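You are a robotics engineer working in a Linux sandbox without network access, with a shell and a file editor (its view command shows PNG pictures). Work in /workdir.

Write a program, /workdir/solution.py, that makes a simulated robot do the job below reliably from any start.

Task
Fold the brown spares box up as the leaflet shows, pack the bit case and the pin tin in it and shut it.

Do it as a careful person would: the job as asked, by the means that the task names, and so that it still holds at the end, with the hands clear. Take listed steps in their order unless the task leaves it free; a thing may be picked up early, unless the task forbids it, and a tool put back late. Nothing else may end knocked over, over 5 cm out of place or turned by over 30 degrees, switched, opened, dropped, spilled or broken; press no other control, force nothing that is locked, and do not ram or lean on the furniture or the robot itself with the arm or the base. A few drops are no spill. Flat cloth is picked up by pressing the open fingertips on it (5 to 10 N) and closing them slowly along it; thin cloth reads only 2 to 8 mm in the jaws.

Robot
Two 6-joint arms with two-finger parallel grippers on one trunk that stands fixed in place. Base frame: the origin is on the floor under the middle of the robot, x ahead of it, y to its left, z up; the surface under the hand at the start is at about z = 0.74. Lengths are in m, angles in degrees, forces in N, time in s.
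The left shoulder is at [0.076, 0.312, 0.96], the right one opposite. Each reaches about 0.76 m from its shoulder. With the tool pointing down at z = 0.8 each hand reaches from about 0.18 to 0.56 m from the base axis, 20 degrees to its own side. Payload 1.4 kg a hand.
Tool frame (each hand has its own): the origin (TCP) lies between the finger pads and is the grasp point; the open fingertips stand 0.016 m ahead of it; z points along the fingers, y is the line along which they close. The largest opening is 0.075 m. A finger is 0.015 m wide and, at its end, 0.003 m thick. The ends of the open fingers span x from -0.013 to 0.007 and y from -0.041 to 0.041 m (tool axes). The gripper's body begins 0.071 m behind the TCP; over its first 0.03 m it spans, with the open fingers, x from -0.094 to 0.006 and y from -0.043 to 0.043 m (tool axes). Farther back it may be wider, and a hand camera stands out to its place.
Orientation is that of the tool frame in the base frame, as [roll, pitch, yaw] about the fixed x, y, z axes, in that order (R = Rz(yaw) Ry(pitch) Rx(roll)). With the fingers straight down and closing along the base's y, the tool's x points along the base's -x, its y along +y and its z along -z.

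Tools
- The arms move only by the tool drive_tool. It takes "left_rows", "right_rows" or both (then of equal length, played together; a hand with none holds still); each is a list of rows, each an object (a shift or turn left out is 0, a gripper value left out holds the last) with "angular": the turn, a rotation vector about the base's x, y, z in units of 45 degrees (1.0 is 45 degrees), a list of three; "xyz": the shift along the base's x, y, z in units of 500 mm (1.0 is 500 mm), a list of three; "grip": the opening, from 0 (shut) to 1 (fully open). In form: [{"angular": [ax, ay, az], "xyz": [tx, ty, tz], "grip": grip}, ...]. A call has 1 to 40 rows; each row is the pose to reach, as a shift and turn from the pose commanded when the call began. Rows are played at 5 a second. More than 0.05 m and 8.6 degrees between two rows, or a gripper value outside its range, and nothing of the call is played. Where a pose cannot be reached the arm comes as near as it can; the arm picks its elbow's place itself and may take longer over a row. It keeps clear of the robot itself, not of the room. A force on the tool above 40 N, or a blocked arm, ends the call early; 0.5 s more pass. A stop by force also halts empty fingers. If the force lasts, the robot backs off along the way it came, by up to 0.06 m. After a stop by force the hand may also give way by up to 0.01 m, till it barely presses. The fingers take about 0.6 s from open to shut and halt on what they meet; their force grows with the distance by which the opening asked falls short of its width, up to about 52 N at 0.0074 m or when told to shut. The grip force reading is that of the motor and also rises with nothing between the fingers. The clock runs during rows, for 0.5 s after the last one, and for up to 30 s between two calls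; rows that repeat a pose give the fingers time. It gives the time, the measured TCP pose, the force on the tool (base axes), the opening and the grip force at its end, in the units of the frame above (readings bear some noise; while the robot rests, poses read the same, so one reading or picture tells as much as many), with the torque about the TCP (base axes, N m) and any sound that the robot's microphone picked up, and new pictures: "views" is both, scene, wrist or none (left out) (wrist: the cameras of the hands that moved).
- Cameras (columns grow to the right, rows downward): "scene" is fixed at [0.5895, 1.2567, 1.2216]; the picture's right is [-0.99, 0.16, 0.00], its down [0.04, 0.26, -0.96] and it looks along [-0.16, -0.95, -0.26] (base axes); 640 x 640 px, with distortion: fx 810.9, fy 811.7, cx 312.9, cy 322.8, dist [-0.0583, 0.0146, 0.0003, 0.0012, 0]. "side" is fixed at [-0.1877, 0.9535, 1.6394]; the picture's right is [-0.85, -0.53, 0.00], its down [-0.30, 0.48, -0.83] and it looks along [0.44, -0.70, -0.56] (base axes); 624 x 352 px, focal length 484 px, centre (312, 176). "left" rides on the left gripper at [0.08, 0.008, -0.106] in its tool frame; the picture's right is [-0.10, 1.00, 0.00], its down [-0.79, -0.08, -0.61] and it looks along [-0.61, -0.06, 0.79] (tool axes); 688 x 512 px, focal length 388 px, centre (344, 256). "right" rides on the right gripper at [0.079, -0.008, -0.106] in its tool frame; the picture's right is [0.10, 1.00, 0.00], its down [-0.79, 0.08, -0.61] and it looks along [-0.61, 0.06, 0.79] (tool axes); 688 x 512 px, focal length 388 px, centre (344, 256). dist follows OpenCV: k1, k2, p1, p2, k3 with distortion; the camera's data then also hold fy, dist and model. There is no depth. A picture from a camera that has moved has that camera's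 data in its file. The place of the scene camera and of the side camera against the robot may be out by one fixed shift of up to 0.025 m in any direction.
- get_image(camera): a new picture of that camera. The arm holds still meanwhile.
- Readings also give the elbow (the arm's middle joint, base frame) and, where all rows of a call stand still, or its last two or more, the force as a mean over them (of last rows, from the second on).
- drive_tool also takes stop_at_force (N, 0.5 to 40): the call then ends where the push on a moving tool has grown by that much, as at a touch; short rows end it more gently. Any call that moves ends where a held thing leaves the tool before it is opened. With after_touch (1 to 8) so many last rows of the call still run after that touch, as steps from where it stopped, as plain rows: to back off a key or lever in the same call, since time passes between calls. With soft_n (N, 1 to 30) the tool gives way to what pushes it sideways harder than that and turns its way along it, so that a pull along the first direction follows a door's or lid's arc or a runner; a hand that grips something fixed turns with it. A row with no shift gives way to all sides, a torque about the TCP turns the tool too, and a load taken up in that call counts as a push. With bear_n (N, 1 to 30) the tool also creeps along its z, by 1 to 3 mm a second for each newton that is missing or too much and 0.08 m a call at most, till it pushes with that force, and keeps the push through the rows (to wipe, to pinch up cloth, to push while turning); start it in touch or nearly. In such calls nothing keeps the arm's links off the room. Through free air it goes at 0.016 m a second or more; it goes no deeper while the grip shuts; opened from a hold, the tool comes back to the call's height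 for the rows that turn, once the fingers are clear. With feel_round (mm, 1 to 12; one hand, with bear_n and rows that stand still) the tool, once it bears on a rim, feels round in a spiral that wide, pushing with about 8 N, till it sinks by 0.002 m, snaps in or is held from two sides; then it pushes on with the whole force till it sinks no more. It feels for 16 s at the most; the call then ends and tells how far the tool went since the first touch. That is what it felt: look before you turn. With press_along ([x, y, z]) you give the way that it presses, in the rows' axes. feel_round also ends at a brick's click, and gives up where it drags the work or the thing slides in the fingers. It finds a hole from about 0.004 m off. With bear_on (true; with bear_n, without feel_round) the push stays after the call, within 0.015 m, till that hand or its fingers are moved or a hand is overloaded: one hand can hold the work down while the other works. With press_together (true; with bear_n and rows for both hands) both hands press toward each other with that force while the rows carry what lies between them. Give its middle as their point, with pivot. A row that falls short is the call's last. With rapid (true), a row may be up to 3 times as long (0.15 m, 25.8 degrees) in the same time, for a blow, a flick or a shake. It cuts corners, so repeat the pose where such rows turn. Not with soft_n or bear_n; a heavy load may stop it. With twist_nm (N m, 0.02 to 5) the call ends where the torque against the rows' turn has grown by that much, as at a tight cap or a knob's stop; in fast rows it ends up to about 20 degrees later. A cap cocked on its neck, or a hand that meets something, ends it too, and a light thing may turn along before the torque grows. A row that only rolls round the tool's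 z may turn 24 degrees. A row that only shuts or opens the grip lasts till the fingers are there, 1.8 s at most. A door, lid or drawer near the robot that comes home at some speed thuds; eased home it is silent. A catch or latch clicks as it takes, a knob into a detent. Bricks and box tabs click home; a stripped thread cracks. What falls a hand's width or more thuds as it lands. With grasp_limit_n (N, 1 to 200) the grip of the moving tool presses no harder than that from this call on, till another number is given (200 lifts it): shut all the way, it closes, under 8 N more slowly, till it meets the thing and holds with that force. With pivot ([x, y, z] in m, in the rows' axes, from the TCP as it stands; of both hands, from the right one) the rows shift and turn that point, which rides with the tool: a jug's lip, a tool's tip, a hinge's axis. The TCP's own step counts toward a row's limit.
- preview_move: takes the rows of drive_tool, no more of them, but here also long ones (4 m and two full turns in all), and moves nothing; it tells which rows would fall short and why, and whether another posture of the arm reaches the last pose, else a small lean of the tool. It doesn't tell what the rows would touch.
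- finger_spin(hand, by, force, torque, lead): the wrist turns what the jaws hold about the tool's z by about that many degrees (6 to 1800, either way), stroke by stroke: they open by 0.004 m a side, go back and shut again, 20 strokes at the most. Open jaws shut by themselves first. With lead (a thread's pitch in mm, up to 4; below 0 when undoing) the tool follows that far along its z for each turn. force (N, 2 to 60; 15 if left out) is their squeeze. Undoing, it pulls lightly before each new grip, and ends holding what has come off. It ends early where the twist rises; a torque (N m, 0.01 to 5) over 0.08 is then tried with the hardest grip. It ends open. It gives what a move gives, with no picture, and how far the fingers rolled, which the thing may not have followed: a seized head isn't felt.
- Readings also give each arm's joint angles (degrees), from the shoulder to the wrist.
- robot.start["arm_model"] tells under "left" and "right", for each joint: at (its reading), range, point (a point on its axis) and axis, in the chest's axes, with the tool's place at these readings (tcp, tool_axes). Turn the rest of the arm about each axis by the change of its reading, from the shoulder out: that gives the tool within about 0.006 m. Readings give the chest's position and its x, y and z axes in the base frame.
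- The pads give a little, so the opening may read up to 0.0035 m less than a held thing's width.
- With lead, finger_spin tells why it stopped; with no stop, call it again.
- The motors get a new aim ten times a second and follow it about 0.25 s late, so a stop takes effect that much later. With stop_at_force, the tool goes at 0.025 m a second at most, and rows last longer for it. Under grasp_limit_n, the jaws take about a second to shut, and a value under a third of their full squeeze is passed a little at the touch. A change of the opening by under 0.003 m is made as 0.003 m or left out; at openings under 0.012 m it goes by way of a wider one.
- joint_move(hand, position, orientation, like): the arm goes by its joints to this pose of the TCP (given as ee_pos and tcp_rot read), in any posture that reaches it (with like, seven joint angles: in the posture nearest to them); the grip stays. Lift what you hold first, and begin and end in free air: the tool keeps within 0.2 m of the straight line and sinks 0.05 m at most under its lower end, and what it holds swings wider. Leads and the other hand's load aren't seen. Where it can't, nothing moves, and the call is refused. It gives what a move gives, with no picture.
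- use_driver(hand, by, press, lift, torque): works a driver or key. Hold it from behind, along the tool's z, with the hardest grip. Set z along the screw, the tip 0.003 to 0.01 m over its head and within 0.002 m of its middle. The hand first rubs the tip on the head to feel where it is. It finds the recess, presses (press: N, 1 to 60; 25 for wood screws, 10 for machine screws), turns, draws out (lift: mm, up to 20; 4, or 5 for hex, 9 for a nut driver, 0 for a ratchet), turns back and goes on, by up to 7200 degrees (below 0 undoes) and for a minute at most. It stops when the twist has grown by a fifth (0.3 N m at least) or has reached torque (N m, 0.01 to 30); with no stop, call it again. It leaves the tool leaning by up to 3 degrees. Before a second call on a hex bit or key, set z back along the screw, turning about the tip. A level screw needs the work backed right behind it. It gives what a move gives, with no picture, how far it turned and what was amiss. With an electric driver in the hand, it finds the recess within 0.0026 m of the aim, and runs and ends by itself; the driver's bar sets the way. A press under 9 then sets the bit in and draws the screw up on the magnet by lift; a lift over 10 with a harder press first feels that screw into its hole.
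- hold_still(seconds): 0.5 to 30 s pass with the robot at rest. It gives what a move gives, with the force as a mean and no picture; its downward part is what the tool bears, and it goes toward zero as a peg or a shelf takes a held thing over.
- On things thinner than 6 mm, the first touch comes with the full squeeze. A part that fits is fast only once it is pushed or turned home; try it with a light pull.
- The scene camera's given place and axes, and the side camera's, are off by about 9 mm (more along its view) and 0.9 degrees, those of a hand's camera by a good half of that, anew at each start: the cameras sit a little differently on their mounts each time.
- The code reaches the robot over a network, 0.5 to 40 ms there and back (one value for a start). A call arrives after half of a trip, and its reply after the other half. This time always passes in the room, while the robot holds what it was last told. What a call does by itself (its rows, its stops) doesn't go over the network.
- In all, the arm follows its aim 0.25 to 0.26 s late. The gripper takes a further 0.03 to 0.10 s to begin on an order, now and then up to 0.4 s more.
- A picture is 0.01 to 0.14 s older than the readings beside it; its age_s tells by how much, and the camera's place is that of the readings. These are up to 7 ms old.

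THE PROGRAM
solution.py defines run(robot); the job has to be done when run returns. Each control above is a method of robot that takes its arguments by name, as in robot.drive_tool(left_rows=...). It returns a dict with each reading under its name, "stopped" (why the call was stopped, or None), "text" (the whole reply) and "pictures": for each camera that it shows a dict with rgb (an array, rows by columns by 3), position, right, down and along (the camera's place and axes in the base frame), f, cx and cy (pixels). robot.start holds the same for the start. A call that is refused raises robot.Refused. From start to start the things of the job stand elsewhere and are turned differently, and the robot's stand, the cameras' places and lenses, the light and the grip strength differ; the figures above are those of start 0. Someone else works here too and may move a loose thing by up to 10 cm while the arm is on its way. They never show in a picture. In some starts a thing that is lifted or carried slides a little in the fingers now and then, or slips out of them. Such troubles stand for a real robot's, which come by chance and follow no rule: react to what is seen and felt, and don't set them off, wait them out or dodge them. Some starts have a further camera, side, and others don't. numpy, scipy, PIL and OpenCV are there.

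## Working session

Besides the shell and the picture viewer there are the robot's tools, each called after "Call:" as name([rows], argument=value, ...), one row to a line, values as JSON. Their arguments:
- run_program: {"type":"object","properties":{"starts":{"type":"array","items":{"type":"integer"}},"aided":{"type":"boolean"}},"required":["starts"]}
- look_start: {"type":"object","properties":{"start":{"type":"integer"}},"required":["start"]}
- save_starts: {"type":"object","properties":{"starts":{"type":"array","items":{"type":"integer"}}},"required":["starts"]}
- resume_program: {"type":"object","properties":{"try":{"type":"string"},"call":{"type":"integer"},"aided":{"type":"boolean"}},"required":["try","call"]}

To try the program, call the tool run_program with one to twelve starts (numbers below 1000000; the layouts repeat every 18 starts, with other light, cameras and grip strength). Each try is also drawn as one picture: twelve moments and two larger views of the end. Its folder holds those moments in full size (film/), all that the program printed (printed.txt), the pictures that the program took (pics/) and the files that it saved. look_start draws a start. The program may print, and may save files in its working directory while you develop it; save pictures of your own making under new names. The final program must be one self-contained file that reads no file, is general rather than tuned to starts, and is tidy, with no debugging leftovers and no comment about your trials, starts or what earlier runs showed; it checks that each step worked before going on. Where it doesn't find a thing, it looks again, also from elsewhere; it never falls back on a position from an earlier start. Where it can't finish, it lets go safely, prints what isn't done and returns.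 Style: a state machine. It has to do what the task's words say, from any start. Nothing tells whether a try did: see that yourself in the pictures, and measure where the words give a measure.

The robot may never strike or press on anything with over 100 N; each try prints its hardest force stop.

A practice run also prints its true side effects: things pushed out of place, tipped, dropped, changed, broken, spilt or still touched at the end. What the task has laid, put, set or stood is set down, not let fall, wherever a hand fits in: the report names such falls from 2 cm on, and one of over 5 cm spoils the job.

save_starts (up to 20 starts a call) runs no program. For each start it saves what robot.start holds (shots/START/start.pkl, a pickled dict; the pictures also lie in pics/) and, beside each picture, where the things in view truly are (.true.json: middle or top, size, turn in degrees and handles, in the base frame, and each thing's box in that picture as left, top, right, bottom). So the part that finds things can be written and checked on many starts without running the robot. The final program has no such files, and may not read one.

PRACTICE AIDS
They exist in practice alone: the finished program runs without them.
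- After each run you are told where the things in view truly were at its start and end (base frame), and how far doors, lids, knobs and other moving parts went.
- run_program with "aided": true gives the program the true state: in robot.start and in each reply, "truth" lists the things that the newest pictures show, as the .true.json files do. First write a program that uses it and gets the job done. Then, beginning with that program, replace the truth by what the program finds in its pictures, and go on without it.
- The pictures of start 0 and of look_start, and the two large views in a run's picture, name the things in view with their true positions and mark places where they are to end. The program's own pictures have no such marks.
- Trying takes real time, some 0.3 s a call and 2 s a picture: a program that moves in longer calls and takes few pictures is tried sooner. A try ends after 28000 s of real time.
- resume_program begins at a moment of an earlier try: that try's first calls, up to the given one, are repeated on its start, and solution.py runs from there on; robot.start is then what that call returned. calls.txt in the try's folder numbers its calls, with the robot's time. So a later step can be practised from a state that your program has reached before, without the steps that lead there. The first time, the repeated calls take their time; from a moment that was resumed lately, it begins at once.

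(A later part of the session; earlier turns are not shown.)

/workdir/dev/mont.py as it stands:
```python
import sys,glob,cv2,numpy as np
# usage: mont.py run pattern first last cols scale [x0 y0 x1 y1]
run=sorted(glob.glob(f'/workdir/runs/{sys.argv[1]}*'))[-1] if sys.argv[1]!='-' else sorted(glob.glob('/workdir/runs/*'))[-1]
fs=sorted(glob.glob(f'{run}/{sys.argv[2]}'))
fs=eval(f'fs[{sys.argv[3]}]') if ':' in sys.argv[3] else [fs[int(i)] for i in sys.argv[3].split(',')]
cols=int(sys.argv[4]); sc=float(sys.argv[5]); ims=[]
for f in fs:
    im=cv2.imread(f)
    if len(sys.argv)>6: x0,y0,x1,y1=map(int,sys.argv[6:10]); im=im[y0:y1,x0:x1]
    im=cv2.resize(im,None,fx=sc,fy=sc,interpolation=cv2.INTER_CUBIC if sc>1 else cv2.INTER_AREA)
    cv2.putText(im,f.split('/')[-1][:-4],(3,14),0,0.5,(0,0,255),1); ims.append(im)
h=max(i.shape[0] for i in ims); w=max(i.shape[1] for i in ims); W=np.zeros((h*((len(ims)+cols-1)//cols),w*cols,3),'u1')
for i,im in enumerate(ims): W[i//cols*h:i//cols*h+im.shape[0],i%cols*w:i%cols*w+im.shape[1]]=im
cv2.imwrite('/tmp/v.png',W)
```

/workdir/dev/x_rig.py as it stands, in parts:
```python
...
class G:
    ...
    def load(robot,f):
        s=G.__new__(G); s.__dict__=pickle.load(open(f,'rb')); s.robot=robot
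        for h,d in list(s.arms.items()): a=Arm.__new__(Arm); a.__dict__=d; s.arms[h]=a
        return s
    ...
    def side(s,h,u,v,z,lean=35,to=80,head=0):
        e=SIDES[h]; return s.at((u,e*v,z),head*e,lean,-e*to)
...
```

```bash
cd /workdir; head -c 2600 runs/060_start1/printed.txt; python3 dev/mont.py - 'pics/*.png' -2: 2 1
```

```text
#221 r tips [  57.6 -384.     3.6] [  61.8 -338.4    3.5] F [-1  0  0] w 45.8 gf 21 
#222 r tips [-21.9 -58.5  68.6] [-22.  -12.7  68.3] F [-1 -2 -1] w 45.8 gf 21 
#223 r tips [  0.1 -58.9   8.9] [  0.1 -13.1   9. ] F [0 0 0] w 45.8 gf 21 
#224 r tips [ -19.6 -178.2   88.5] [ -19.4 -123.6   88.4] F [2 1 0] w 54.6 gf 0 
#227 l tips [  4.  233.7   4.2] [ 11.1 274.3   4.4] F [0 0 1] w 41.3 gf 26 
#228 l tips [-20.9  16.2  68.4] [-20.8  57.5  68.3] F [0 1 0] w 41.3 gf 26 
#229 l tips [-10.6  17.2   8.2] [-10.6  58.5   8.2] F [-1  0  0] w 41.3 gf 27 
#230 l tips [-19.7 124.9  89.7] [-19.9 175.3  89.7] F [ 0 -1  0] w 50.4 gf 0 
    bw=44 fw=90 iw=101 lbe=85 lfe=90 llw=78 ls=89 l=43 lf=61 rbe=85 rfe=90 rlw=79 rs=89 wt=77
saved 232
#233 l tips [118.6  68.7 128.4] [118.5  98.6  95.5] F [0 0 0] w 44.4 gf 0 
#233 r tips [119.8 -98.4  97.4] [119.7 -67.6 131.4] F [-3 -1  0] w 45.8 gf 0 
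#234 l tips [ 55.7  62.8 128.8] [55.5 92.8 96.1] F [0 1 0] w 44.4 gf 0 bw=59 lbe=86 l=54 rbe=86
#234 r tips [ 56.6 -93.3  93.7] [ 56.7 -62.4 127.6] F [ 2 -2  0] w 45.8 gf 0 
#235 l tips [ 32.4  58.1 116.6] [32.5 87.4 87.1] F [1 2 0] w 41.6 gf 1 bw=67 lbe=87 llw=91 l=60 rbe=87 rlw=92
#235 r tips [ 33.  -86.9  85.5] [ 32.9 -56.9 115.9] F [ 1 -1  0] w 42.7 gf 1 
#236 l tips [ 21.4  57.  107.3] [21.5 86.5 82.2] F [1 3 0] w 38.8 gf 1 bw=72 lbe=88 llw=94 rbe=103 rlw=93 box [-4. -1.  0.] 0 t0
#236 r tips [ 22.6 -86.7  82.6] [ 22.5 -57.2 107.8] F [ 1 -2  2] w 38.8 gf 0  box [-4. -1.  0.] 0 t0
#237 l tips [19.7 55.6 99.8] [19.3 85.  77.9] F [ 0  9 10] w 36.7 gf 4 bw=74 llw=101 l=61 rbe=113 rlw=100 rs=92 box [-5. -1.  0.] 0 t0
#237 r tips [ 18.5 -85.8  80. ] [ 18.6 -56.6 101.7] F [ 1 -6  6] w 36.4 gf 2  box [-5. -1.  0.] 0 t0
    bw=74 fw=90 iw=101 lbe=88 lfe=90 llw=101 ls=89 l=61 lf=61 rbe=113 rfe=90 rlw=99 rs=92 wt=77 box [-5. -1.  0.] 0 t0
saved 238
#239 l tips [ 8.8 55.4 86.4] [  9.1 107.3  56.1] F [ 0 -1  1] w 60.2 gf 0 bw=80.7 lbe=88.7 llw=85.9 l=64.7 rbe=89.2 rlw=89.7 box [-7. -2.  0.] 1 t0
#239 r tips [  10.4 -107.6   57.2] [ 10.3 -55.4  87.9] F [0 0 0] w 60.5 gf 0  box [-7. -2.  0.] 1 t0
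#240 l tips [ 8.3 55.8 85.3] [  8.6 107.9  55. ] F [1 1 1] w 60.2 gf 0  box [-7. -2.  0.] 1 t0
#240 r tips [   9.2 -109.2   93.1] [  9.3 -56.8 123.2] F [0 0 0] w 60.5 gf 0  box [-7. -2.  0.] 1 t0
#241 r tips [ -3.6  -2.  107.8] [-55.   -2.1 105.7] F [0 0 1] w 51.4 gf 0 iw=101.5 ls=88.5 box [-7. -2.  0.] 1 t0
#243 r tips [-10.7  -2.   99.8] [-50.9  -2.2  97.8] F [ 1 -2  1] w 40.3 gf 0 lf=75.2 box [-6. -2.  0.] 1 t0
#244 l tips [79.8 -5.5 34.7] F [1 0 0] w 0.0 gf 41 bw=81.5 box [-6. -2.  0.] 1 t0
#246 l 
```

View /tmp/v.png

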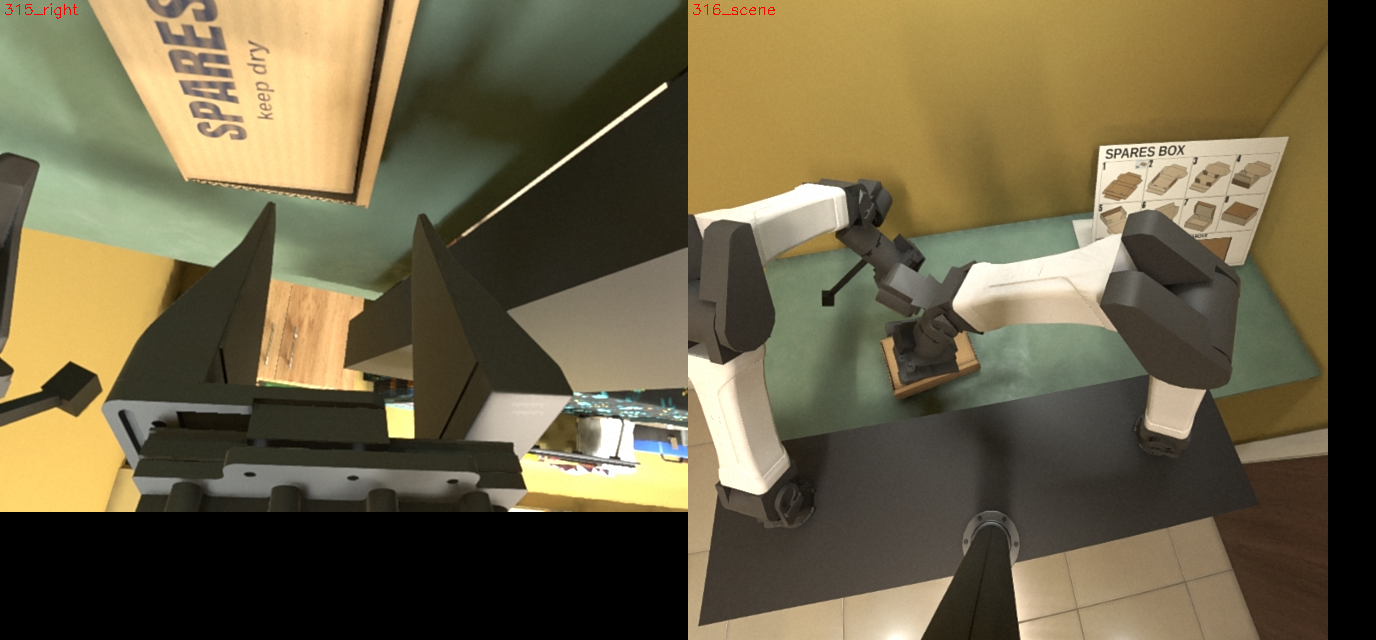

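```bash
cd /workdir; cat dev/flat.py dev/top.py; ls shots/3 shots/3/pics; python3 - <<'EOF'
import json,glob
for s in range(18):
    d={}
    for f in glob.glob(f'shots/{s}/pics/*.true.json'):
        j=json.load(open(f))
        for t in (j if isinstance(j,list) else j['things']): d[t['name']]=t
    print(s,[ (k[:5],v.get('centre'),v.get('size'),v.get('yaw')) for k,v in d.items() if k in('brown spares box','bit case','pin tin')],[k for k in d if 'spares' not in k and k not in('bit case','pin tin','box leaflet')], 'side' if glob.glob(f'shots/{s}/pics/*side.png') else '')
EOF
```

```text
import sys; sys.path.insert(0,'dev')
from kin import *; from lib0 import Rx,Ry,Rz,DOWN,rpy
import pickle,cv2
from scipy.ndimage import map_coordinates, gaussian_filter1d
def camT(p):
    U,_,V=np.linalg.svd(np.array([p['right'],p['down'],p['along']]).T); return T_(U@V,p['position'])
HALF=np.array([(-152.4,0),(-152.4,33),(-155.4,35),(-155.4,66),(-152.4,68),(-152.4,86.3),(-104.6,89.4),(-104.6,93.4),(-61.5,93.0),(-58.2,95.1),(-114,95.1),(-114,123),(-93.8,133.1),(-58.2,133.1),(-58.2,135),(58.2,135),(58.2,133),(89,133),(108.9,122.9),(108.9,95),(58.2,95),(61.5,91.8),(104.5,91.8),(104.5,87.3),(110.6,87.3),(112.6,94.4),(118,102.2),(129.4,111.6),(149.2,122.3),(197.8,122.3),(211.1,87.9),(218,87.9),(218.5,82.4),(253.1,70.6),(253.1,0)])
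SLOT=np.array([(-56.8,32.3),(-52.5,32.3),(-52.5,69.2),(-56.8,69.2),(-56.8,32.3)])
def samples(half=HALF,slot=SLOT,sp=3):
    P=[];N=[];I=[]
    for j,poly in enumerate((half,slot)):
        for i,(a,b) in enumerate(zip(poly[:-1],poly[1:])):
            L=np.linalg.norm(b-a)
            if L<7: continue
            n=int((L-3)/sp)+1; t=(b-a)/L
            for s in np.linspace(2,L-2,n):
                for m in (1,-1):
                    P.append((a+t*s)*[1,m]); N.append(np.array([-t[1],t[0]])*[1,m]); I.append(j*100+i)
    z=np.zeros((len(P),1))
    return np.hstack([P,z])/1000,np.hstack([N,z]),np.array(I)
def proj(p,X): return X[...,:2]/X[...,2:]*p['f']+[p['cx'],p['cy']]
def fit(p,M,P,N,ranges=(40,30,20,12,8,5,3,3),ret=False):
    """M: box (top face) in camera"""
    im=p['rgb'].astype('f4'); sm=cv2.GaussianBlur(im,(0,0),0.7)
    ch=cv2.GaussianBlur((sm[...,0]-sm[...,1])/(sm.sum(2)+30),(0,0),1.0)*1000
    dark=cv2.dilate(cv2.morphologyEx((sm.max(2)<85).astype('u1'),cv2.MORPH_OPEN,np.ones((7,7))),np.ones((9,9)))
    for r in ranges:
        X=P@M[:3,:3].T+M[:3,3]; x=proj(p,X)
        t=proj(p,X+np.cross([0,0,1],N)@M[:3,:3].T*1e-3)-x; n=np.c_[t[:,1],-t[:,0]]; n/=np.linalg.norm(n,axis=1)[:,None]
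        n*=np.sign(((proj(p,X+N@M[:3,:3].T*1e-3)-x)*n).sum(1))[:,None]
        s=np.arange(-r-1,r+1.01,0.5); Q=x[:,None]+s[None,:,None]*n[:,None]
        F=ch if r>8 else sm[...,0]
        prof=map_coordinates(F,[Q[...,1],Q[...,0]],order=1,mode='nearest')
        g=prof[:,:-4]-prof[:,4:]; ss=s[2:-2]
        i=np.clip((g*np.exp(-0.5*(ss/r)**2)).argmax(1),1,len(ss)-2); k=np.arange(len(i))
        a,b,c=g[k,i-1],g[k,i],g[k,i+1]; d=ss[i]+0.5*np.clip(0.5*(a-c)/np.minimum(a-2*b+c,-1e-6),-1,1)
        y=x+d[:,None]*n
        ok=(X[:,2]>0.03)&(y[:,0]>3)&(y[:,0]<684)&(y[:,1]>3)&(y[:,1]<508)&(b>(25 if r>8 else 15))
        ok[ok]&=dark[y[ok,1].astype(int),y[ok,0].astype(int)]==0
        if ok.sum()<20: return None
        for it in range(6):
            X=P[ok]@M[:3,:3].T+M[:3,3]; e=((y[ok]-proj(p,X))*n[ok]).sum(1)
            G=p['f']/X[:,2:]*np.c_[n[ok],-(n[ok]*X[:,:2]).sum(1)/X[:,2]]
            J=np.hstack([G,np.cross(X,G)]); w=1/(1+(e/(max(r/6,0.5)))**2)
            H=J.T@(J*w[:,None])+np.diag([1e4]*3+[1e3]*3)*(r>8)
            dx=np.linalg.solve(H,J.T@(w*e)); M=T_(rv(dx[3:]),dx[:3])@M
    inl=np.abs(e)<1
    if ret: return M,ok,y,n,e,H
    return M,inl.sum(),ok.sum(),np.sqrt(np.mean(e[inl]**2))
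def rect(p,M,S=4000):
    us=np.arange(-0.165,0.26,1/S); vs=np.arange(0.145,-0.14501,-1/S)
    U,V=np.meshgrid(us,vs); X=np.stack([U,V,0*U,0*U+1],-1)@M.T
    return cv2.remap(p['rgb'],(X[...,0]/X[...,2]*p['f']+p['cx']).astype('f4'),(X[...,1]/X[...,2]*p['f']+p['cy']).astype('f4'),cv2.INTER_CUBIC),X[...,2]
import pickle,json,glob,cv2,numpy as np,sys
def project(p,P):
    R=np.array([p['right'],p['down'],p['along']]); c=(P-np.array(p['position']))@R.T
    z=np.maximum(c[...,2],1e-3); x=c[...,0]/z; y=c[...,1]/z; r2=x*x+y*y
    ok=(c[...,2]>.02)&(r2<4)
    if p.get('dist') is not None:
        k1,k2,p1,p2,k3=(list(p['dist'])+[0]*5)[:5]; s=1+k1*r2+k2*r2*r2+k3*r2**3
        x,y=x*s+2*p1*x*y+p2*(r2+2*x*x),y*s+p1*(r2+2*y*y)+2*p2*x*y
    return x*p['f']+p['cx'],y*p.get('fy',p['f'])+p['cy'],ok
tiles=[]
for s in range(18):
    st=pickle.load(open(f'shots/{s}/start.pkl','rb')); T={}
    for f in glob.glob(f'shots/{s}/pics/*.true.json'):
        for t in json.load(open(f))['things']: T[t['name']]=t
    g=lambda n:(*np.round(T[n]['centre'][:2],3),T[n]['yaw']) if n in T else None
    b=g('brown spares box'); e=g('box leaflet')
    rel=lambda a,e:np.round((np.array(a[:2])-e[:2])@np.array([[np.cos(t:=np.radians(e[2]+90)),-np.sin(t)],[np.sin(t),np.cos(t)]]),3).tolist() if a and e else None
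    print(s,'box',[float(v) for v in b],'easel',e and [float(v) for v in e],'rel box',rel(b,e),'case',rel(g('bit case'),e),'tin',rel(g('pin tin'),e),'robot',rel((0,0),e),list(st['pictures']),st['pictures']['scene'].get('model'))
    xs=np.arange(.95,-.05,-.004); ys=np.arange(.6,-.7,-.004); Yg,Xg=np.meshgrid(ys,xs); P=np.stack([Xg,Yg,0*Xg+.742],-1)
    out=np.zeros(P.shape,'u1'); best=np.zeros(Xg.shape)
    for c,p in st['pictures'].items():
        u,v,ok=project(p,P); im=cv2.remap(p['rgb'],u.astype('f4'),v.astype('f4'),cv2.INTER_LINEAR)*ok[...,None]
        f=im.astype(float); sc=(f.max(2)>0)*1+(f.max(2)>70)*1+((f[...,1]>f[...,0]*1.02)&(f.max(2)>40))*2+(c in('left','right'))*.5*(f.max(2)>70)
        out[sc>best]=im[sc>best]; best=np.maximum(best,sc)
    out=np.ascontiguousarray(out[...,::-1])
    for x in (.2,.4,.6,.8): cv2.line(out,(0,int((.95-x)/.004)),(8,int((.95-x)/.004)),(0,0,255))
    for x in (.2,.4,.6,.8):
        for y in(-.4,-.2,0,.2,.4): cv2.circle(out,(int((.6-y)/.004),int((.95-x)/.004)),1,(0,0,255),-1)
    cv2.putText(out,str(s),(3,14),0,.5,(255,255,255),1); tiles.append(out)
tiles+=[tiles[0]*0]*2
cv2.imwrite('/tmp/v.png',np.vstack([np.hstack(tiles[i:i+4]) for i in range(0,20,4)]))
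shots/3:
pics
start.pkl

shots/3/pics:
000_left.json
000_left.png
000_left.true.json
000_right.json
000_right.png
000_right.true.json
000_scene.json
000_scene.png
000_scene.true.json
000_side.json
000_side.png
000_side.true.json
0 [('brown', [0.333, 0.03, 0.741], [0.183, 0.123, 0.003], -121.0), ('bit c', [0.669, -0.234, 0.749], [0.074, 0.046, 0.018], -85.0), ('pin t', [0.52, 0.149, 0.749], [0.062, 0.042, 0.018], 22.0)] [] side
1 [('brown', [0.407, -0.049, 0.741], [0.183, 0.123, 0.003], -94.0), ('bit c', [0.448, -0.266, 0.749], [0.074, 0.046, 0.018], -175.0), ('pin t', [0.47, 0.129, 0.749], [0.062, 0.042, 0.018], 23.0)] [] side
2 [('brown', [0.296, -0.055, 0.741], [0.183, 0.123, 0.003], -71.0), ('bit c', [0.367, -0.245, 0.749], [0.074, 0.046, 0.018], 76.0), ('pin t', [0.408, 0.18, 0.749], [0.062, 0.042, 0.018], 64.0)] [] side
3 [('brown', [0.297, 0.082, 0.741], [0.183, 0.123, 0.003], -94.0), ('bit c', [0.298, -0.153, 0.749], [0.074, 0.046, 0.018], -121.0), ('pin t', [0.485, 0.367, 0.749], [0.062, 0.042, 0.018], 105.0)] [] side
4 [('brown', [0.465, -0.073, 0.741], [0.183, 0.123, 0.003], -85.0), ('bit c', [0.621, -0.22, 0.749], [0.074, 0.046, 0.018], -168.0), ('pin t', [0.529, 0.251, 0.749], [0.062, 0.042, 0.018], -38.0)] [] side
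5 [('brown', [0.348, -0.004, 0.741], [0.183, 0.123, 0.003], -66.0), ('bit c', [0.534, -0.186, 0.749], [0.074, 0.046, 0.018], 158.0), ('pin t', [0.512, 0.21, 0.749], [0.062, 0.042, 0.018], -118.0)] [] side
6 [('brown', [0.332, -0.014, 0.741], [0.183, 0.123, 0.003], -87.0), ('bit c', [0.641, -0.097, 0.749], [0.074, 0.046, 0.018], -43.0), ('pin t', [0.457, 0.258, 0.749], [0.062, 0.042, 0.018], -36.0)] [] side
7 [('brown', [0.336, 0.039, 0.741], [0.183, 0.123, 0.003], -94.0), ('bit c', [0.237, -0.151, 0.749], [0.074, 0.046, 0.018], 40.0), ('pin t', [0.475, 0.345, 0.749], [0.062, 0.042, 0.018], -90.0)] [] side
8 [('brown', [0.364, -0.104, 0.741], [0.183, 0.123, 0.003], -73.0), ('bit c', [0.421, -0.27, 0.749], [0.074, 0.046, 0.018], -177.0), ('pin t', [0.326, 0.193, 0.749], [0.062, 0.042, 0.018], 176.0)] [] side
9 [('brown', [0.481, -0.033, 0.741], [0.183, 0.123, 0.003], -76.0), ('bit c', [0.406, -0.235, 0.749], [0.074, 0.046, 0.018], -4.0), ('pin t', [0.521, 0.17, 0.749], [0.062, 0.042, 0.018], 159.0)] [] side
10 [('brown', [0.317, -0.077, 0.741], [0.183, 0.123, 0.003], -65.0), ('bit c', [0.457, -0.245, 0.749], [0.074, 0.046, 0.018], -25.0), ('pin t', [0.342, 0.172, 0.749], [0.062, 0.042, 0.018], 87.0)] [] side
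11 [('brown', [0.457, 0.059, 0.741], [0.183, 0.123, 0.003], 163.0), ('bit c', [0.609, -0.18, 0.749], [0.074, 0.046, 0.018], 4.0), ('pin t', [0.635, 0.152, 0.749], [0.062, 0.042, 0.018], 112.0)] [] side
12 [('brown', [0.295, 0.058, 0.741], [0.183, 0.123, 0.003], -96.0), ('bit c', [0.466, -0.145, 0.749], [0.074, 0.046, 0.018], 157.0), ('pin t', [0.35, 0.321, 0.749], [0.062, 0.042, 0.018], 86.0)] [] side
13 [('brown', [0.371, 0.125, 0.741], [0.183, 0.123, 0.003], -70.0), ('bit c', [0.317, -0.242, 0.749], [0.074, 0.046, 0.018], 148.0), ('pin t', [0.371, 0.335, 0.749], [0.062, 0.042, 0.018], 25.0)] [] side
14 [('brown', [0.382, 0.069, 0.741], [0.183, 0.123, 0.003], -96.0), ('bit c', [0.466, -0.169, 0.749], [0.074, 0.046, 0.018], -170.0), ('pin t', [0.502, 0.244, 0.749], [0.062, 0.042, 0.018], 4.0)] [] side
15 [('brown', [0.307, 0.058, 0.741], [0.183, 0.123, 0.003], -107.0), ('bit c', [0.552, -0.122, 0.749], [0.074, 0.046, 0.018], -91.0), ('pin t', [0.388, 0.241, 0.749], [0.062, 0.042, 0.018], 177.0)] [] side
16 [('brown', [0.354, -0.075, 0.741], [0.183, 0.123, 0.003], -67.0), ('bit c', [0.644, -0.127, 0.749], [0.074, 0.046, 0.018], -88.0), ('pin t', [0.542, 0.185, 0.749], [0.062, 0.042, 0.018], -17.0)] [] side
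17 [('brown', [0.468, 0.057, 0.741], [0.183, 0.123, 0.003], -62.0), ('bit c', [0.561, -0.224, 0.749], [0.074, 0.046, 0.018], 20.0), ('pin t', [0.419, 0.22, 0.749], [0.062, 0.042, 0.018], 113.0)] [] side
```

```bash
cd /workdir; python3 dev/top.py | cut -c1-60 | head -20
```

```text
0 box [0.333, 0.03, -121.0] easel [0.584, -0.551, -92.0] rel
1 box [0.407, -0.049, -94.0] easel [0.533, -0.546, -94.0] re
2 box [0.296, -0.055, -71.0] easel None rel box None case No
3 box [0.297, 0.082, -94.0] easel None rel box None case Non
4 box [0.465, -0.073, -85.0] easel [0.626, -0.512, -91.0] re
5 box [0.348, -0.004, -66.0] easel [0.539, -0.505, -90.0] re
6 box [0.332, -0.014, -87.0] easel None rel box None case No
7 box [0.336, 0.039, -94.0] easel None rel box None case Non
8 box [0.364, -0.104, -73.0] easel None rel box None case No
9 box [0.481, -0.033, -76.0] easel None rel box None case No
10 box [0.317, -0.077, -65.0] easel None rel box None case N
11 box [0.457, 0.059, 163.0] easel [0.626, -0.468, -93.0] re
12 box [0.295, 0.058, -96.0] easel [0.427, -0.424, -83.0] re
13 box [0.371, 0.125, -70.0] easel None rel box None case No
14 box [0.382, 0.069, -96.0] easel [0.461, -0.44, -85.0] rel
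15 box [0.307, 0.058, -107.0] easel [0.431, -0.417, -104.0] 
16 box [0.354, -0.075, -67.0] easel None rel box None case N
17 box [0.468, 0.057, -62.0] easel [0.624, -0.506, -92.0] re
```

View /tmp/v.png

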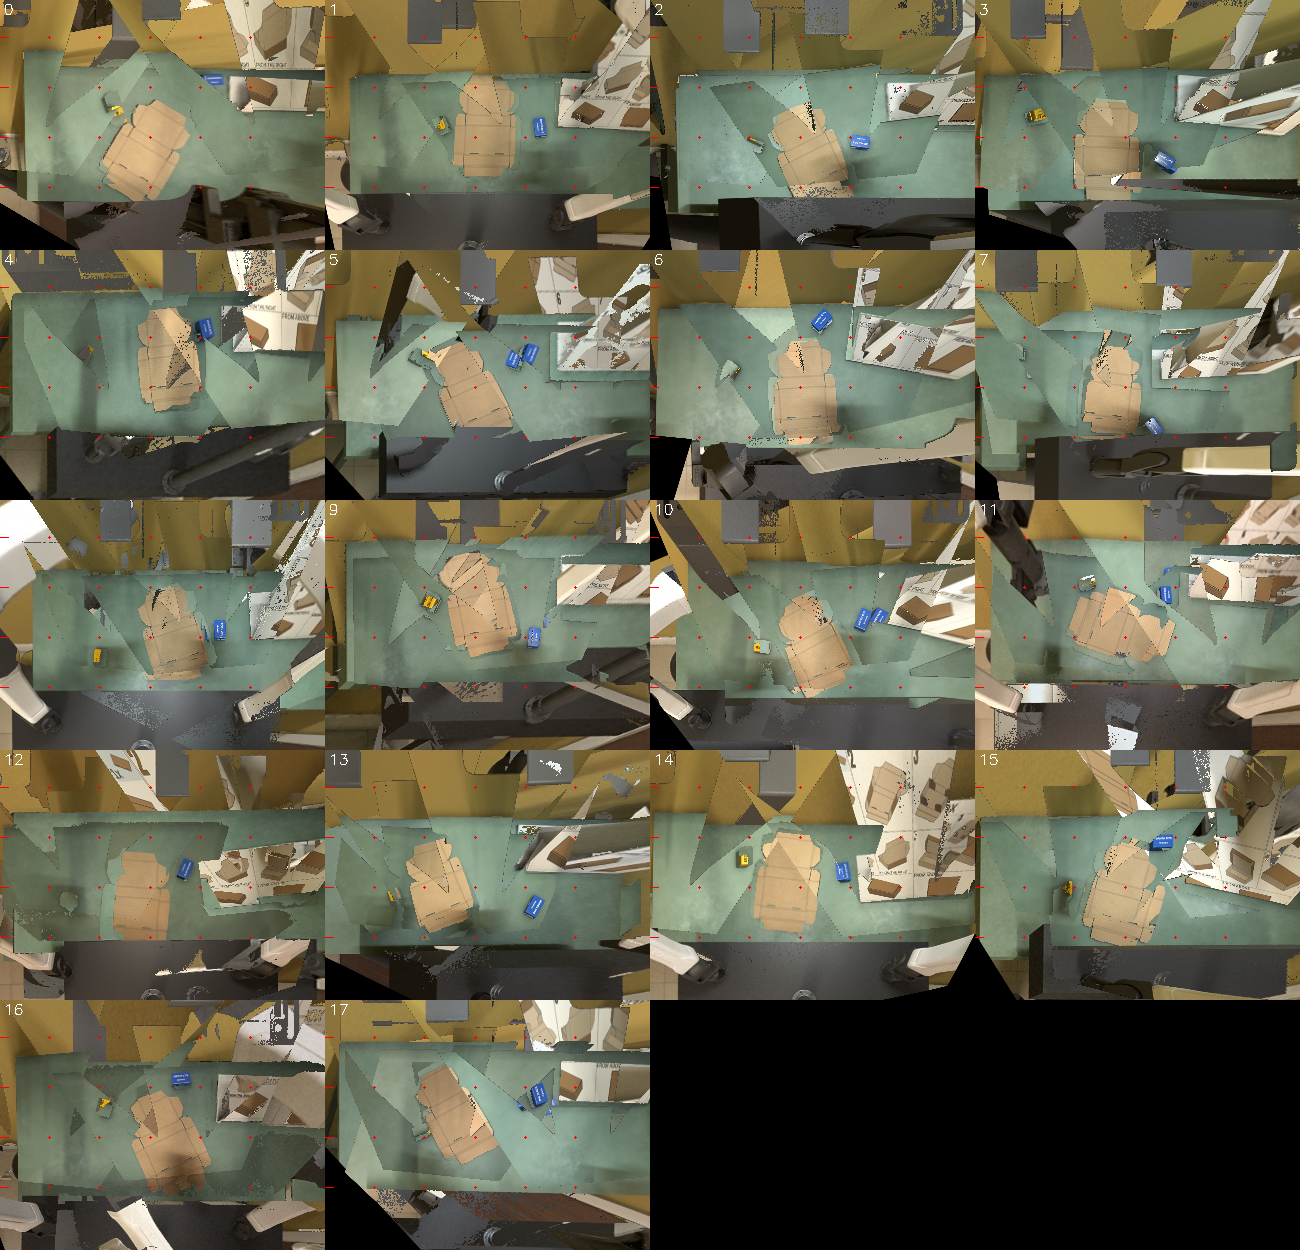

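```bash
cd /workdir; python3 - <<'EOF'
import json,glob,cv2,numpy as np
for s in (12,15):
    for f in glob.glob(f'shots/{s}/pics/*.true.json'):
        for t in json.load(open(f))['things']:
            if t['name']=='box leaflet': print(s,f[-20:],t)
ims=[cv2.resize(cv2.imread(f'shots/{s}/pics/000_{c}.png'),None,fx=k,fy=k) for s in (12,15) for c,k in (('scene',.8),('side',1))]
W=np.zeros((1024,512+640,3),'u1')
for i,im in enumerate(ims): im=im[:512,:640 if i%2 else 512]; W[i//2*512:i//2*512+im.shape[0],i%2*512:i%2*512+im.shape[1]]=im
cv2.imwrite('/tmp/v.png',W)
EOF
```

```text
12 s/000_side.true.json {'name': 'box leaflet', 'centre': [0.427, -0.424, 0.873], 'size': [0.42, 0.193, 0.265], 'yaw': -83.0, 'tilt': 0, 'foot_top_z': [0.74, 1.005], 'box': [259, 73, 300, 161]}
12 /000_scene.true.json {'name': 'box leaflet', 'centre': [0.427, -0.424, 0.873], 'size': [0.42, 0.193, 0.265], 'yaw': -83.0, 'tilt': 0, 'foot_top_z': [0.74, 1.005], 'box': [434, 306, 643, 445]}
12 /000_right.true.json {'name': 'box leaflet', 'centre': [0.427, -0.424, 0.873], 'size': [0.42, 0.193, 0.265], 'yaw': -83.0, 'tilt': 0, 'foot_top_z': [0.74, 1.005], 'box': [0, 48, 688, 512]}
12 s/000_left.true.json {'name': 'box leaflet', 'centre': [0.427, -0.424, 0.873], 'size': [0.42, 0.193, 0.265], 'yaw': -83.0, 'tilt': 0, 'foot_top_z': [0.74, 1.005]}
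15 s/000_side.true.json {'name': 'box leaflet', 'centre': [0.431, -0.417, 0.873], 'size': [0.42, 0.193, 0.265], 'yaw': -104.0, 'tilt': 0, 'foot_top_z': [0.74, 1.005], 'box': [288, 78, 392, 175]}
15 /000_scene.true.json {'name': 'box leaflet', 'centre': [0.431, -0.417, 0.873], 'size': [0.42, 0.193, 0.265], 'yaw': -104.0, 'tilt': 0, 'foot_top_z': [0.74, 1.005], 'box': [153, 33, 349, 286]}
15 /000_right.true.json {'name': 'box leaflet', 'centre': [0.431, -0.417, 0.873], 'size': [0.42, 0.193, 0.265], 'yaw': -104.0, 'tilt': 0, 'foot_top_z': [0.74, 1.005], 'box': [0, 0, 688, 512]}
15 s/000_left.true.json {'name': 'box leaflet', 'centre': [0.431, -0.417, 0.873], 'size': [0.42, 0.193, 0.265], 'yaw': -104.0, 'tilt': 0, 'foot_top_z': [0.74, 1.005], 'box': [0, 335, 6, 347]}
```

View /tmp/v.png

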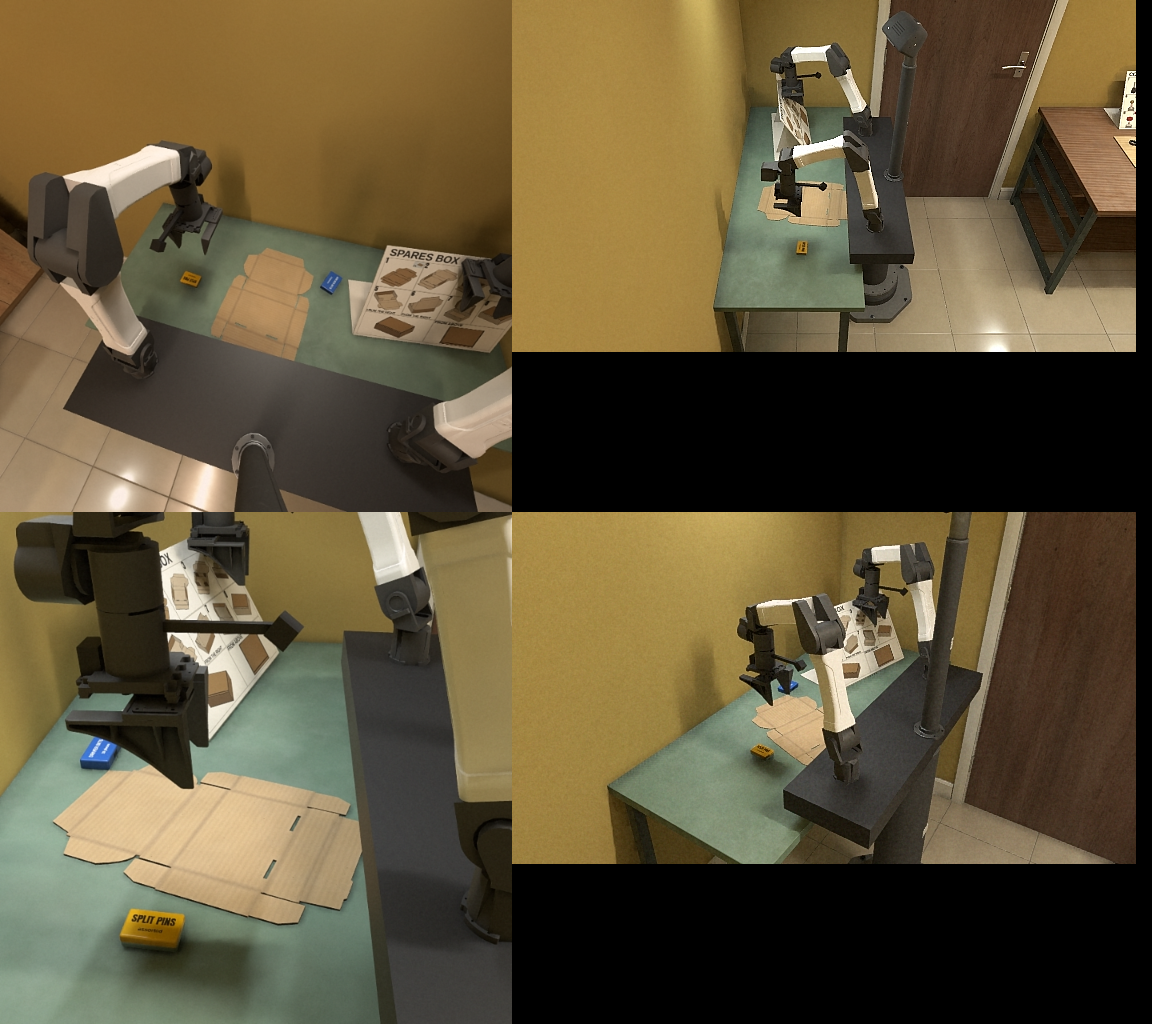

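```bash
cd /workdir; for r in 018 025 026 045 052 054; do echo "== $r"; f=runs/${r}_start1; awk '/^def run\(robot/{c++} c==1' $f/solution.py | grep -v '^_run' | head -24; head -c 0 /dev/null; done; ls runs | tr '\n' ' '
```

```text
== 018
def run(robot):
    g=G.load(robot,'/workdir/runs/004_start1/state35.pkl'); g.locate()
    move_item(g,'left','pin tin',(.30,.33))
    goal=flat_pose(.375,.05,0,.74)
    for i in range(2):
        drag(g,goal); g.show('scene'); g.locate(); print(g.B[:3,3]*1000,np.degrees(yaw_of(g.B)))
    g.play({'right':[g.park('right')]},speed=.2,log=False); g.save()
    pinch_lift(g,'left'); g.locate(); fold_side(g,'left'); g.locate()
    g.play({'left':[g.side('left',0,170,130,15)],'right':[g.hold('right',0,5)(70)]},speed=.15,log=False)
    pinch_lift(g,'right'); g.locate(); fold_side(g,'right'); g.show('scene'); g.locate(); g.save()
== 025
def run(robot):
    g=G.load(robot,'/workdir/runs/018_start1/state50.pkl'); g.locate()
    for h in SIDES:
        o=OTHER[h]; g.play({o:[g.side(o,0,170,130,15)]},speed=.2,log=False)
        for i in range(3):
            g.locate(); pinch_lift(g,h); g.locate()
            if g.ang(h+' side')>10: break
        else: return
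        fold_side(g,h); g.lift(o); g.locate()
    g.save()
    for h in ('right','left'):
        o=OTHER[h]; g.play({h:[g.side(h,0,150,110,15)]},speed=.2,log=False); press(g,o,0,SIDES[o]*50)
        fold_ear(g,h,'front'); fold_ear(g,h,'back'); g.lift(o); g.pic(h); g.locate()
    g.show('scene'); g.save()
== 026
def run(robot):
    g=G.load(robot,'/workdir/runs/025_start1/state100.pkl'); g.locate()
    for h in ('left','right'):
        o=OTHER[h]; e=SIDES[h]; g.play({h:[g.at((-60,e*150,110),-e*70,20,-e*90)]},speed=.2,log=False); press(g,o,0,SIDES[o]*50)
        fold_ear(g,h,'front'); 
        L=lambda v,z:g.side(h,0,v,z,25)
        g.play({h:[L(130,80),L(125,30),(L(92,30),0,(0,-2*e,0))]},speed=.12,hold=8); g.play({h:[L(125,30),L(130,80)]},speed=.12)
        g.lift(o); g.pic(h); g.locate()
    g.show('scene'); g.save()
== 045
def run(robot):
    g=G.load(robot,'/workdir/runs/026_start1/state121.pkl'); g.pic('right'); g.locate()
    sweep(g,'left',-1); g.lift('right'); g.pic('left'); g.locate()
    if g.ang('front wall')<35: return
    clamp(g,'right'); g.locate()
    Q=roll(g); g.save(); g.fine=True
    for z,w in ((17,26),(15,22),(14,18),(13,15),(12,12)):
        g.play({'left':[Q(z,w,0,3)]},speed=.01,hold=3); print(g.state(True))
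    for f in (5,8,12,20):
        g.play({'left':[(Q(10,10,0,4)[0],0,(0,0,-f))]},speed=.01,hold=8,grasp_limit_n=f); print(g.state(True))
    g.pic('left')
    g.play({'left':[(None,0),(None,.03)]}); g.lift('left',by=.05); g.show('left')

== 052
def run(robot):
    g=G.load(robot,'/workdir/runs/026_start1/state121.pkl'); g.pic('right'); g.locate()
    sweep(g,'left',-1); g.lift('right'); g.pic('left'); g.locate()
    if g.ang('front wall')<35: return
    clamp(g,'right'); g.locate(); roll(g)
    latch(g); g.play({'left':[g.park('left')]},speed=.2,log=False); g.pic('scene'); g.locate()
    grab(g,'right'); slide(g,'right',flat_pose(.335,.06,0,.74)); g.show('scene'); g.save()
    back_up(g); g.show('left','scene'); g.save()

== 054
def run(robot,g=None):
    g=g or G.load(robot,'/workdir/runs/052_start1/state171.pkl'); g.pic('scene'); b,l=44,1
    slide(g,'right',flat_pose(.335,.075,np.radians(10),.74))
    take_wing(g,'left',b,l,25); crease_lid(g,'left',b); l=44
    release(g,'right'); take_wing(g,'right',b,l)
    twist_wing(g,'left',b,l,end=62); twist_wing(g,'right',b,l)
    g.play({'left':[W(g,'left',84,b,l)]}); leave_wing(g,'right',b,l); leave_wing(g,'left',b,l); g.lift('left',by=.04); g.show('scene'); g.locate()
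    g.play({'left':[pose(grip_frame(-45,20,-45),[.33,.25,.97])]},speed=.15)
    grab(g,'right',50,45); g.play({'right':[(None,0,(0,0,-10))]}); twist_flap(g,'left',44,42); g.lift('left',by=.05); release(g,'right'); g.show('scene'); g.locate(); g.save()

002_start0 003_start1 004_start1 005_start1 006_start1 007_start1 008_start1 009_start1 010_start1 011_start1 012_start1 013_start1 014_start1 015_start1 016_start1 017_start1 018_start1 019_start1 020_start1 021_start1 022_start1 023_start1 024_start1 025_start1 026_start1 027_start1 028_start1 029_start1 030_start1 031_start1 032_start1 033_start1 034_start1 035_start1 036_start1 037_start1 038_start1 039_start1 040_start1 041_start1 042_start1 043_start1 044_start1 045_start1 046_start1 047_start1 048_start1 049_start1 050_start1 051_start1 052_start1 053_start1 054_start1 055_start1 056_start1 057_start1 058_start1 059_start1 060_start1 
```

```bash
cd /workdir; cut -c1-170 runs/025_start1/printed.txt | head -40; cut -c1-150 runs/026_start1/printed.txt | head -40
```

```text
#53 l tips [ 3.1 67.4 -0.1] [  3.  141.5  -1.8] F [ 0 -5 23] w 74.2 gf 0 
#54 l tips [ 1.9 67.4  0.1] [  2.2 137.   -1. ] F [ 0  2 22] w 69.6 gf 11 
#55 l tips [ 1.4 67.2  2.7] [  1.7 126.6  25.8] F [ 1  0 21] w 63.7 gf 10 ls=38
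#56 l tips [ 3.2 66.2 49.2] [  3.3 140.   62. ] F [-3  1  0] w 74.9 gf 0 ls=14
#58 r tips [-3.   4.1  3.6] F [ 1  0 20] w 0.0 gf 42 
#58 l tips [ -0.8 137.2   2.7] F [0 0 1] w 0.0 gf 39 
#59 l tips [-0.9 67.9 25. ] F [0 2 4] w 0.0 gf 39 lbe=-2 lfe=-2 ls=135
#60 l tips [ -0.1 119.8  59.7] F [ 0  0 -1] w 0.0 gf 39 ls=77
#64 r tips [   4.  -141.9   -1.7] [  3.6 -67.5   0.5] F [-1  3 24] w 74.5 gf 0 
#65 r tips [   2.6 -136.9    0.1] [  2.1 -67.6   0.5] F [-1 -1 21] w 69.3 gf 10 rs=2
#66 r tips [   2.1 -112.7   19.9] [  2.4 -66.4   3.1] F [ 2  2 22] w 49.3 gf 0 rs=9
#67 r tips [   2.8 -140.8   62.1] [  3.3 -67.1  48.8] F [1 1 0] w 74.9 gf 0 
#69 r tips [   2.8 -142.    -1.8] [  2.5 -67.6   0.4] F [-2  3 23] w 74.5 gf 0 
#70 r tips [   1.7 -137.     0.4] [  1.2 -68.1   0.6] F [-1 -3 21] w 68.9 gf 15 rs=12 box [ 0. -3.  0.] 0 t0
#71 r tips [   1.8 -124.6   23.5] [  1.4 -77.6   3.4] F [ 3  0 21] w 51.1 gf 7 rs=46
#72 r tips [   1.6 -141.2   61.3] [  1.7 -67.5  48.2] F [ 2  2 -1] w 74.9 gf 0 rs=22
#74 l tips [-2.8 -3.7  2.6] F [-1  1 22] w 0.0 gf 39 
#74 r tips [  -0.  -136.9    4. ] F [-2 -1  1] w 0.0 gf 41 
#75 r tips [  0.8 -68.7  24.9] F [ 0 -3  4] w 0.0 gf 41 rs=135
#76 r tips [  -1.1 -120.2   58.5] F [-1  0  0] w 0.0 gf 41 rs=77
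saved 77
#82 r tips [-67.  -97.9  25.5] F [-5 -2  5] w 0.0 gf 42 rfe=11 rs=100
#83 r tips [-87.9 -71.1  74.4] F [-1  0  0] w 0.0 gf 42 rs=78
#85 r tips [ 37.2 -75.3  20.3] F [3 1 1] w 0.0 gf 42 rbe=146 rs=68
#86 r tips [ 89.3 -81.   82.8] F [0 0 0] w 0.0 gf 41 rbe=82 rs=67
#93 l tips [-75.5 100.   23.8] F [-6  2  6] w 0.0 gf 39 lfe=12 ls=100 box [0. 0. 0.] -1 t0
#94 l tips [-86.2  73.4  74. ] F [ 2 -1 -1] w 0.0 gf 39 ls=77
#96 l tips [33.2 75.4 20.3] F [2 0 0] w 0.0 gf 39 lbe=151 ls=69
#97 l tips [90.2 80.6 82.9] F [-1  1  0] w 0.0 gf 39 lbe=85 ls=67
    lbe=85 ls=67 rbe=82 rs=67
saved 100
#105 l tips [-31.3  77.9  30.4] F [ 0 -1  0] w 0.0 gf 39 lfe=149 ls=66
#106 l tips [-90.3  80.9  84. ] F [0 0 0] w 0.0 gf 40 lfe=84
#107 l tips [ 0.5 92.1 32.7] F [-1  2  0] w 0.0 gf 39 ls=92
#108 l tips [ -1.1 130.   79.4] F [0 0 0] w 0.0 gf 39 ls=78
#115 r tips [-30.  -79.8  29.5] F [-2  0  0] w 0.0 gf 41 rfe=158 rs=66
#116 r tips [-89.6 -81.5  83.9] F [0 1 0] w 0.0 gf 42 rfe=90
#117 r tips [  1.3 -91.4  31.2] F [ 0 -2  0] w 0.0 gf 42 rs=92
#118 r tips [   0.2 -130.7   77.9] F [-1 -1  0] w 0.0 gf 41 rs=78
    lbe=85 lfe=84 ls=78 rbe=82 rfe=90 rs=78
saved 121
```

```bash
cd /workdir; cat > /tmp/c.py <<'EOF'
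import pickle,cv2,numpy as np
tiles=[]
for s in range(18):
    st=pickle.load(open(f'shots/{s}/start.pkl','rb'))
    H=np.zeros((200,200)); 
    for c in ('left','right'):
        im=cv2.GaussianBlur(st['pictures'][c]['rgb'].astype('f4'),(0,0),1)+4
        ok=im.max(2)>60; a=np.log(im[...,0]/im[...,1])[ok]; b=np.log(im[...,2]/im[...,1])[ok]
        h=np.histogram2d(b,a,200,[[-2,1.2],[-1.2,.8]])[0]
        t=cv2.applyColorMap(np.clip(np.log1p(h)*32,0,255).astype('u1'),cv2.COLORMAP_INFERNO)[::-1].copy()
        cv2.line(t,(120,0),(120,200),(90,90,90)); cv2.line(t,(0,75),(200,75),(90,90,90))
        p=cv2.resize(st['pictures'][c]['rgb'][...,::-1],(200,150)); cv2.putText(p,f'{s}{c[0]}',(3,14),0,.5,(0,0,255)); tiles.append(np.vstack([p,t]))
cv2.imwrite('/tmp/v.png',np.vstack([np.hstack(tiles[i:i+9]) for i in range(0,36,9)]))
EOF
python3 /tmp/c.py
```

```text
(no output)
```

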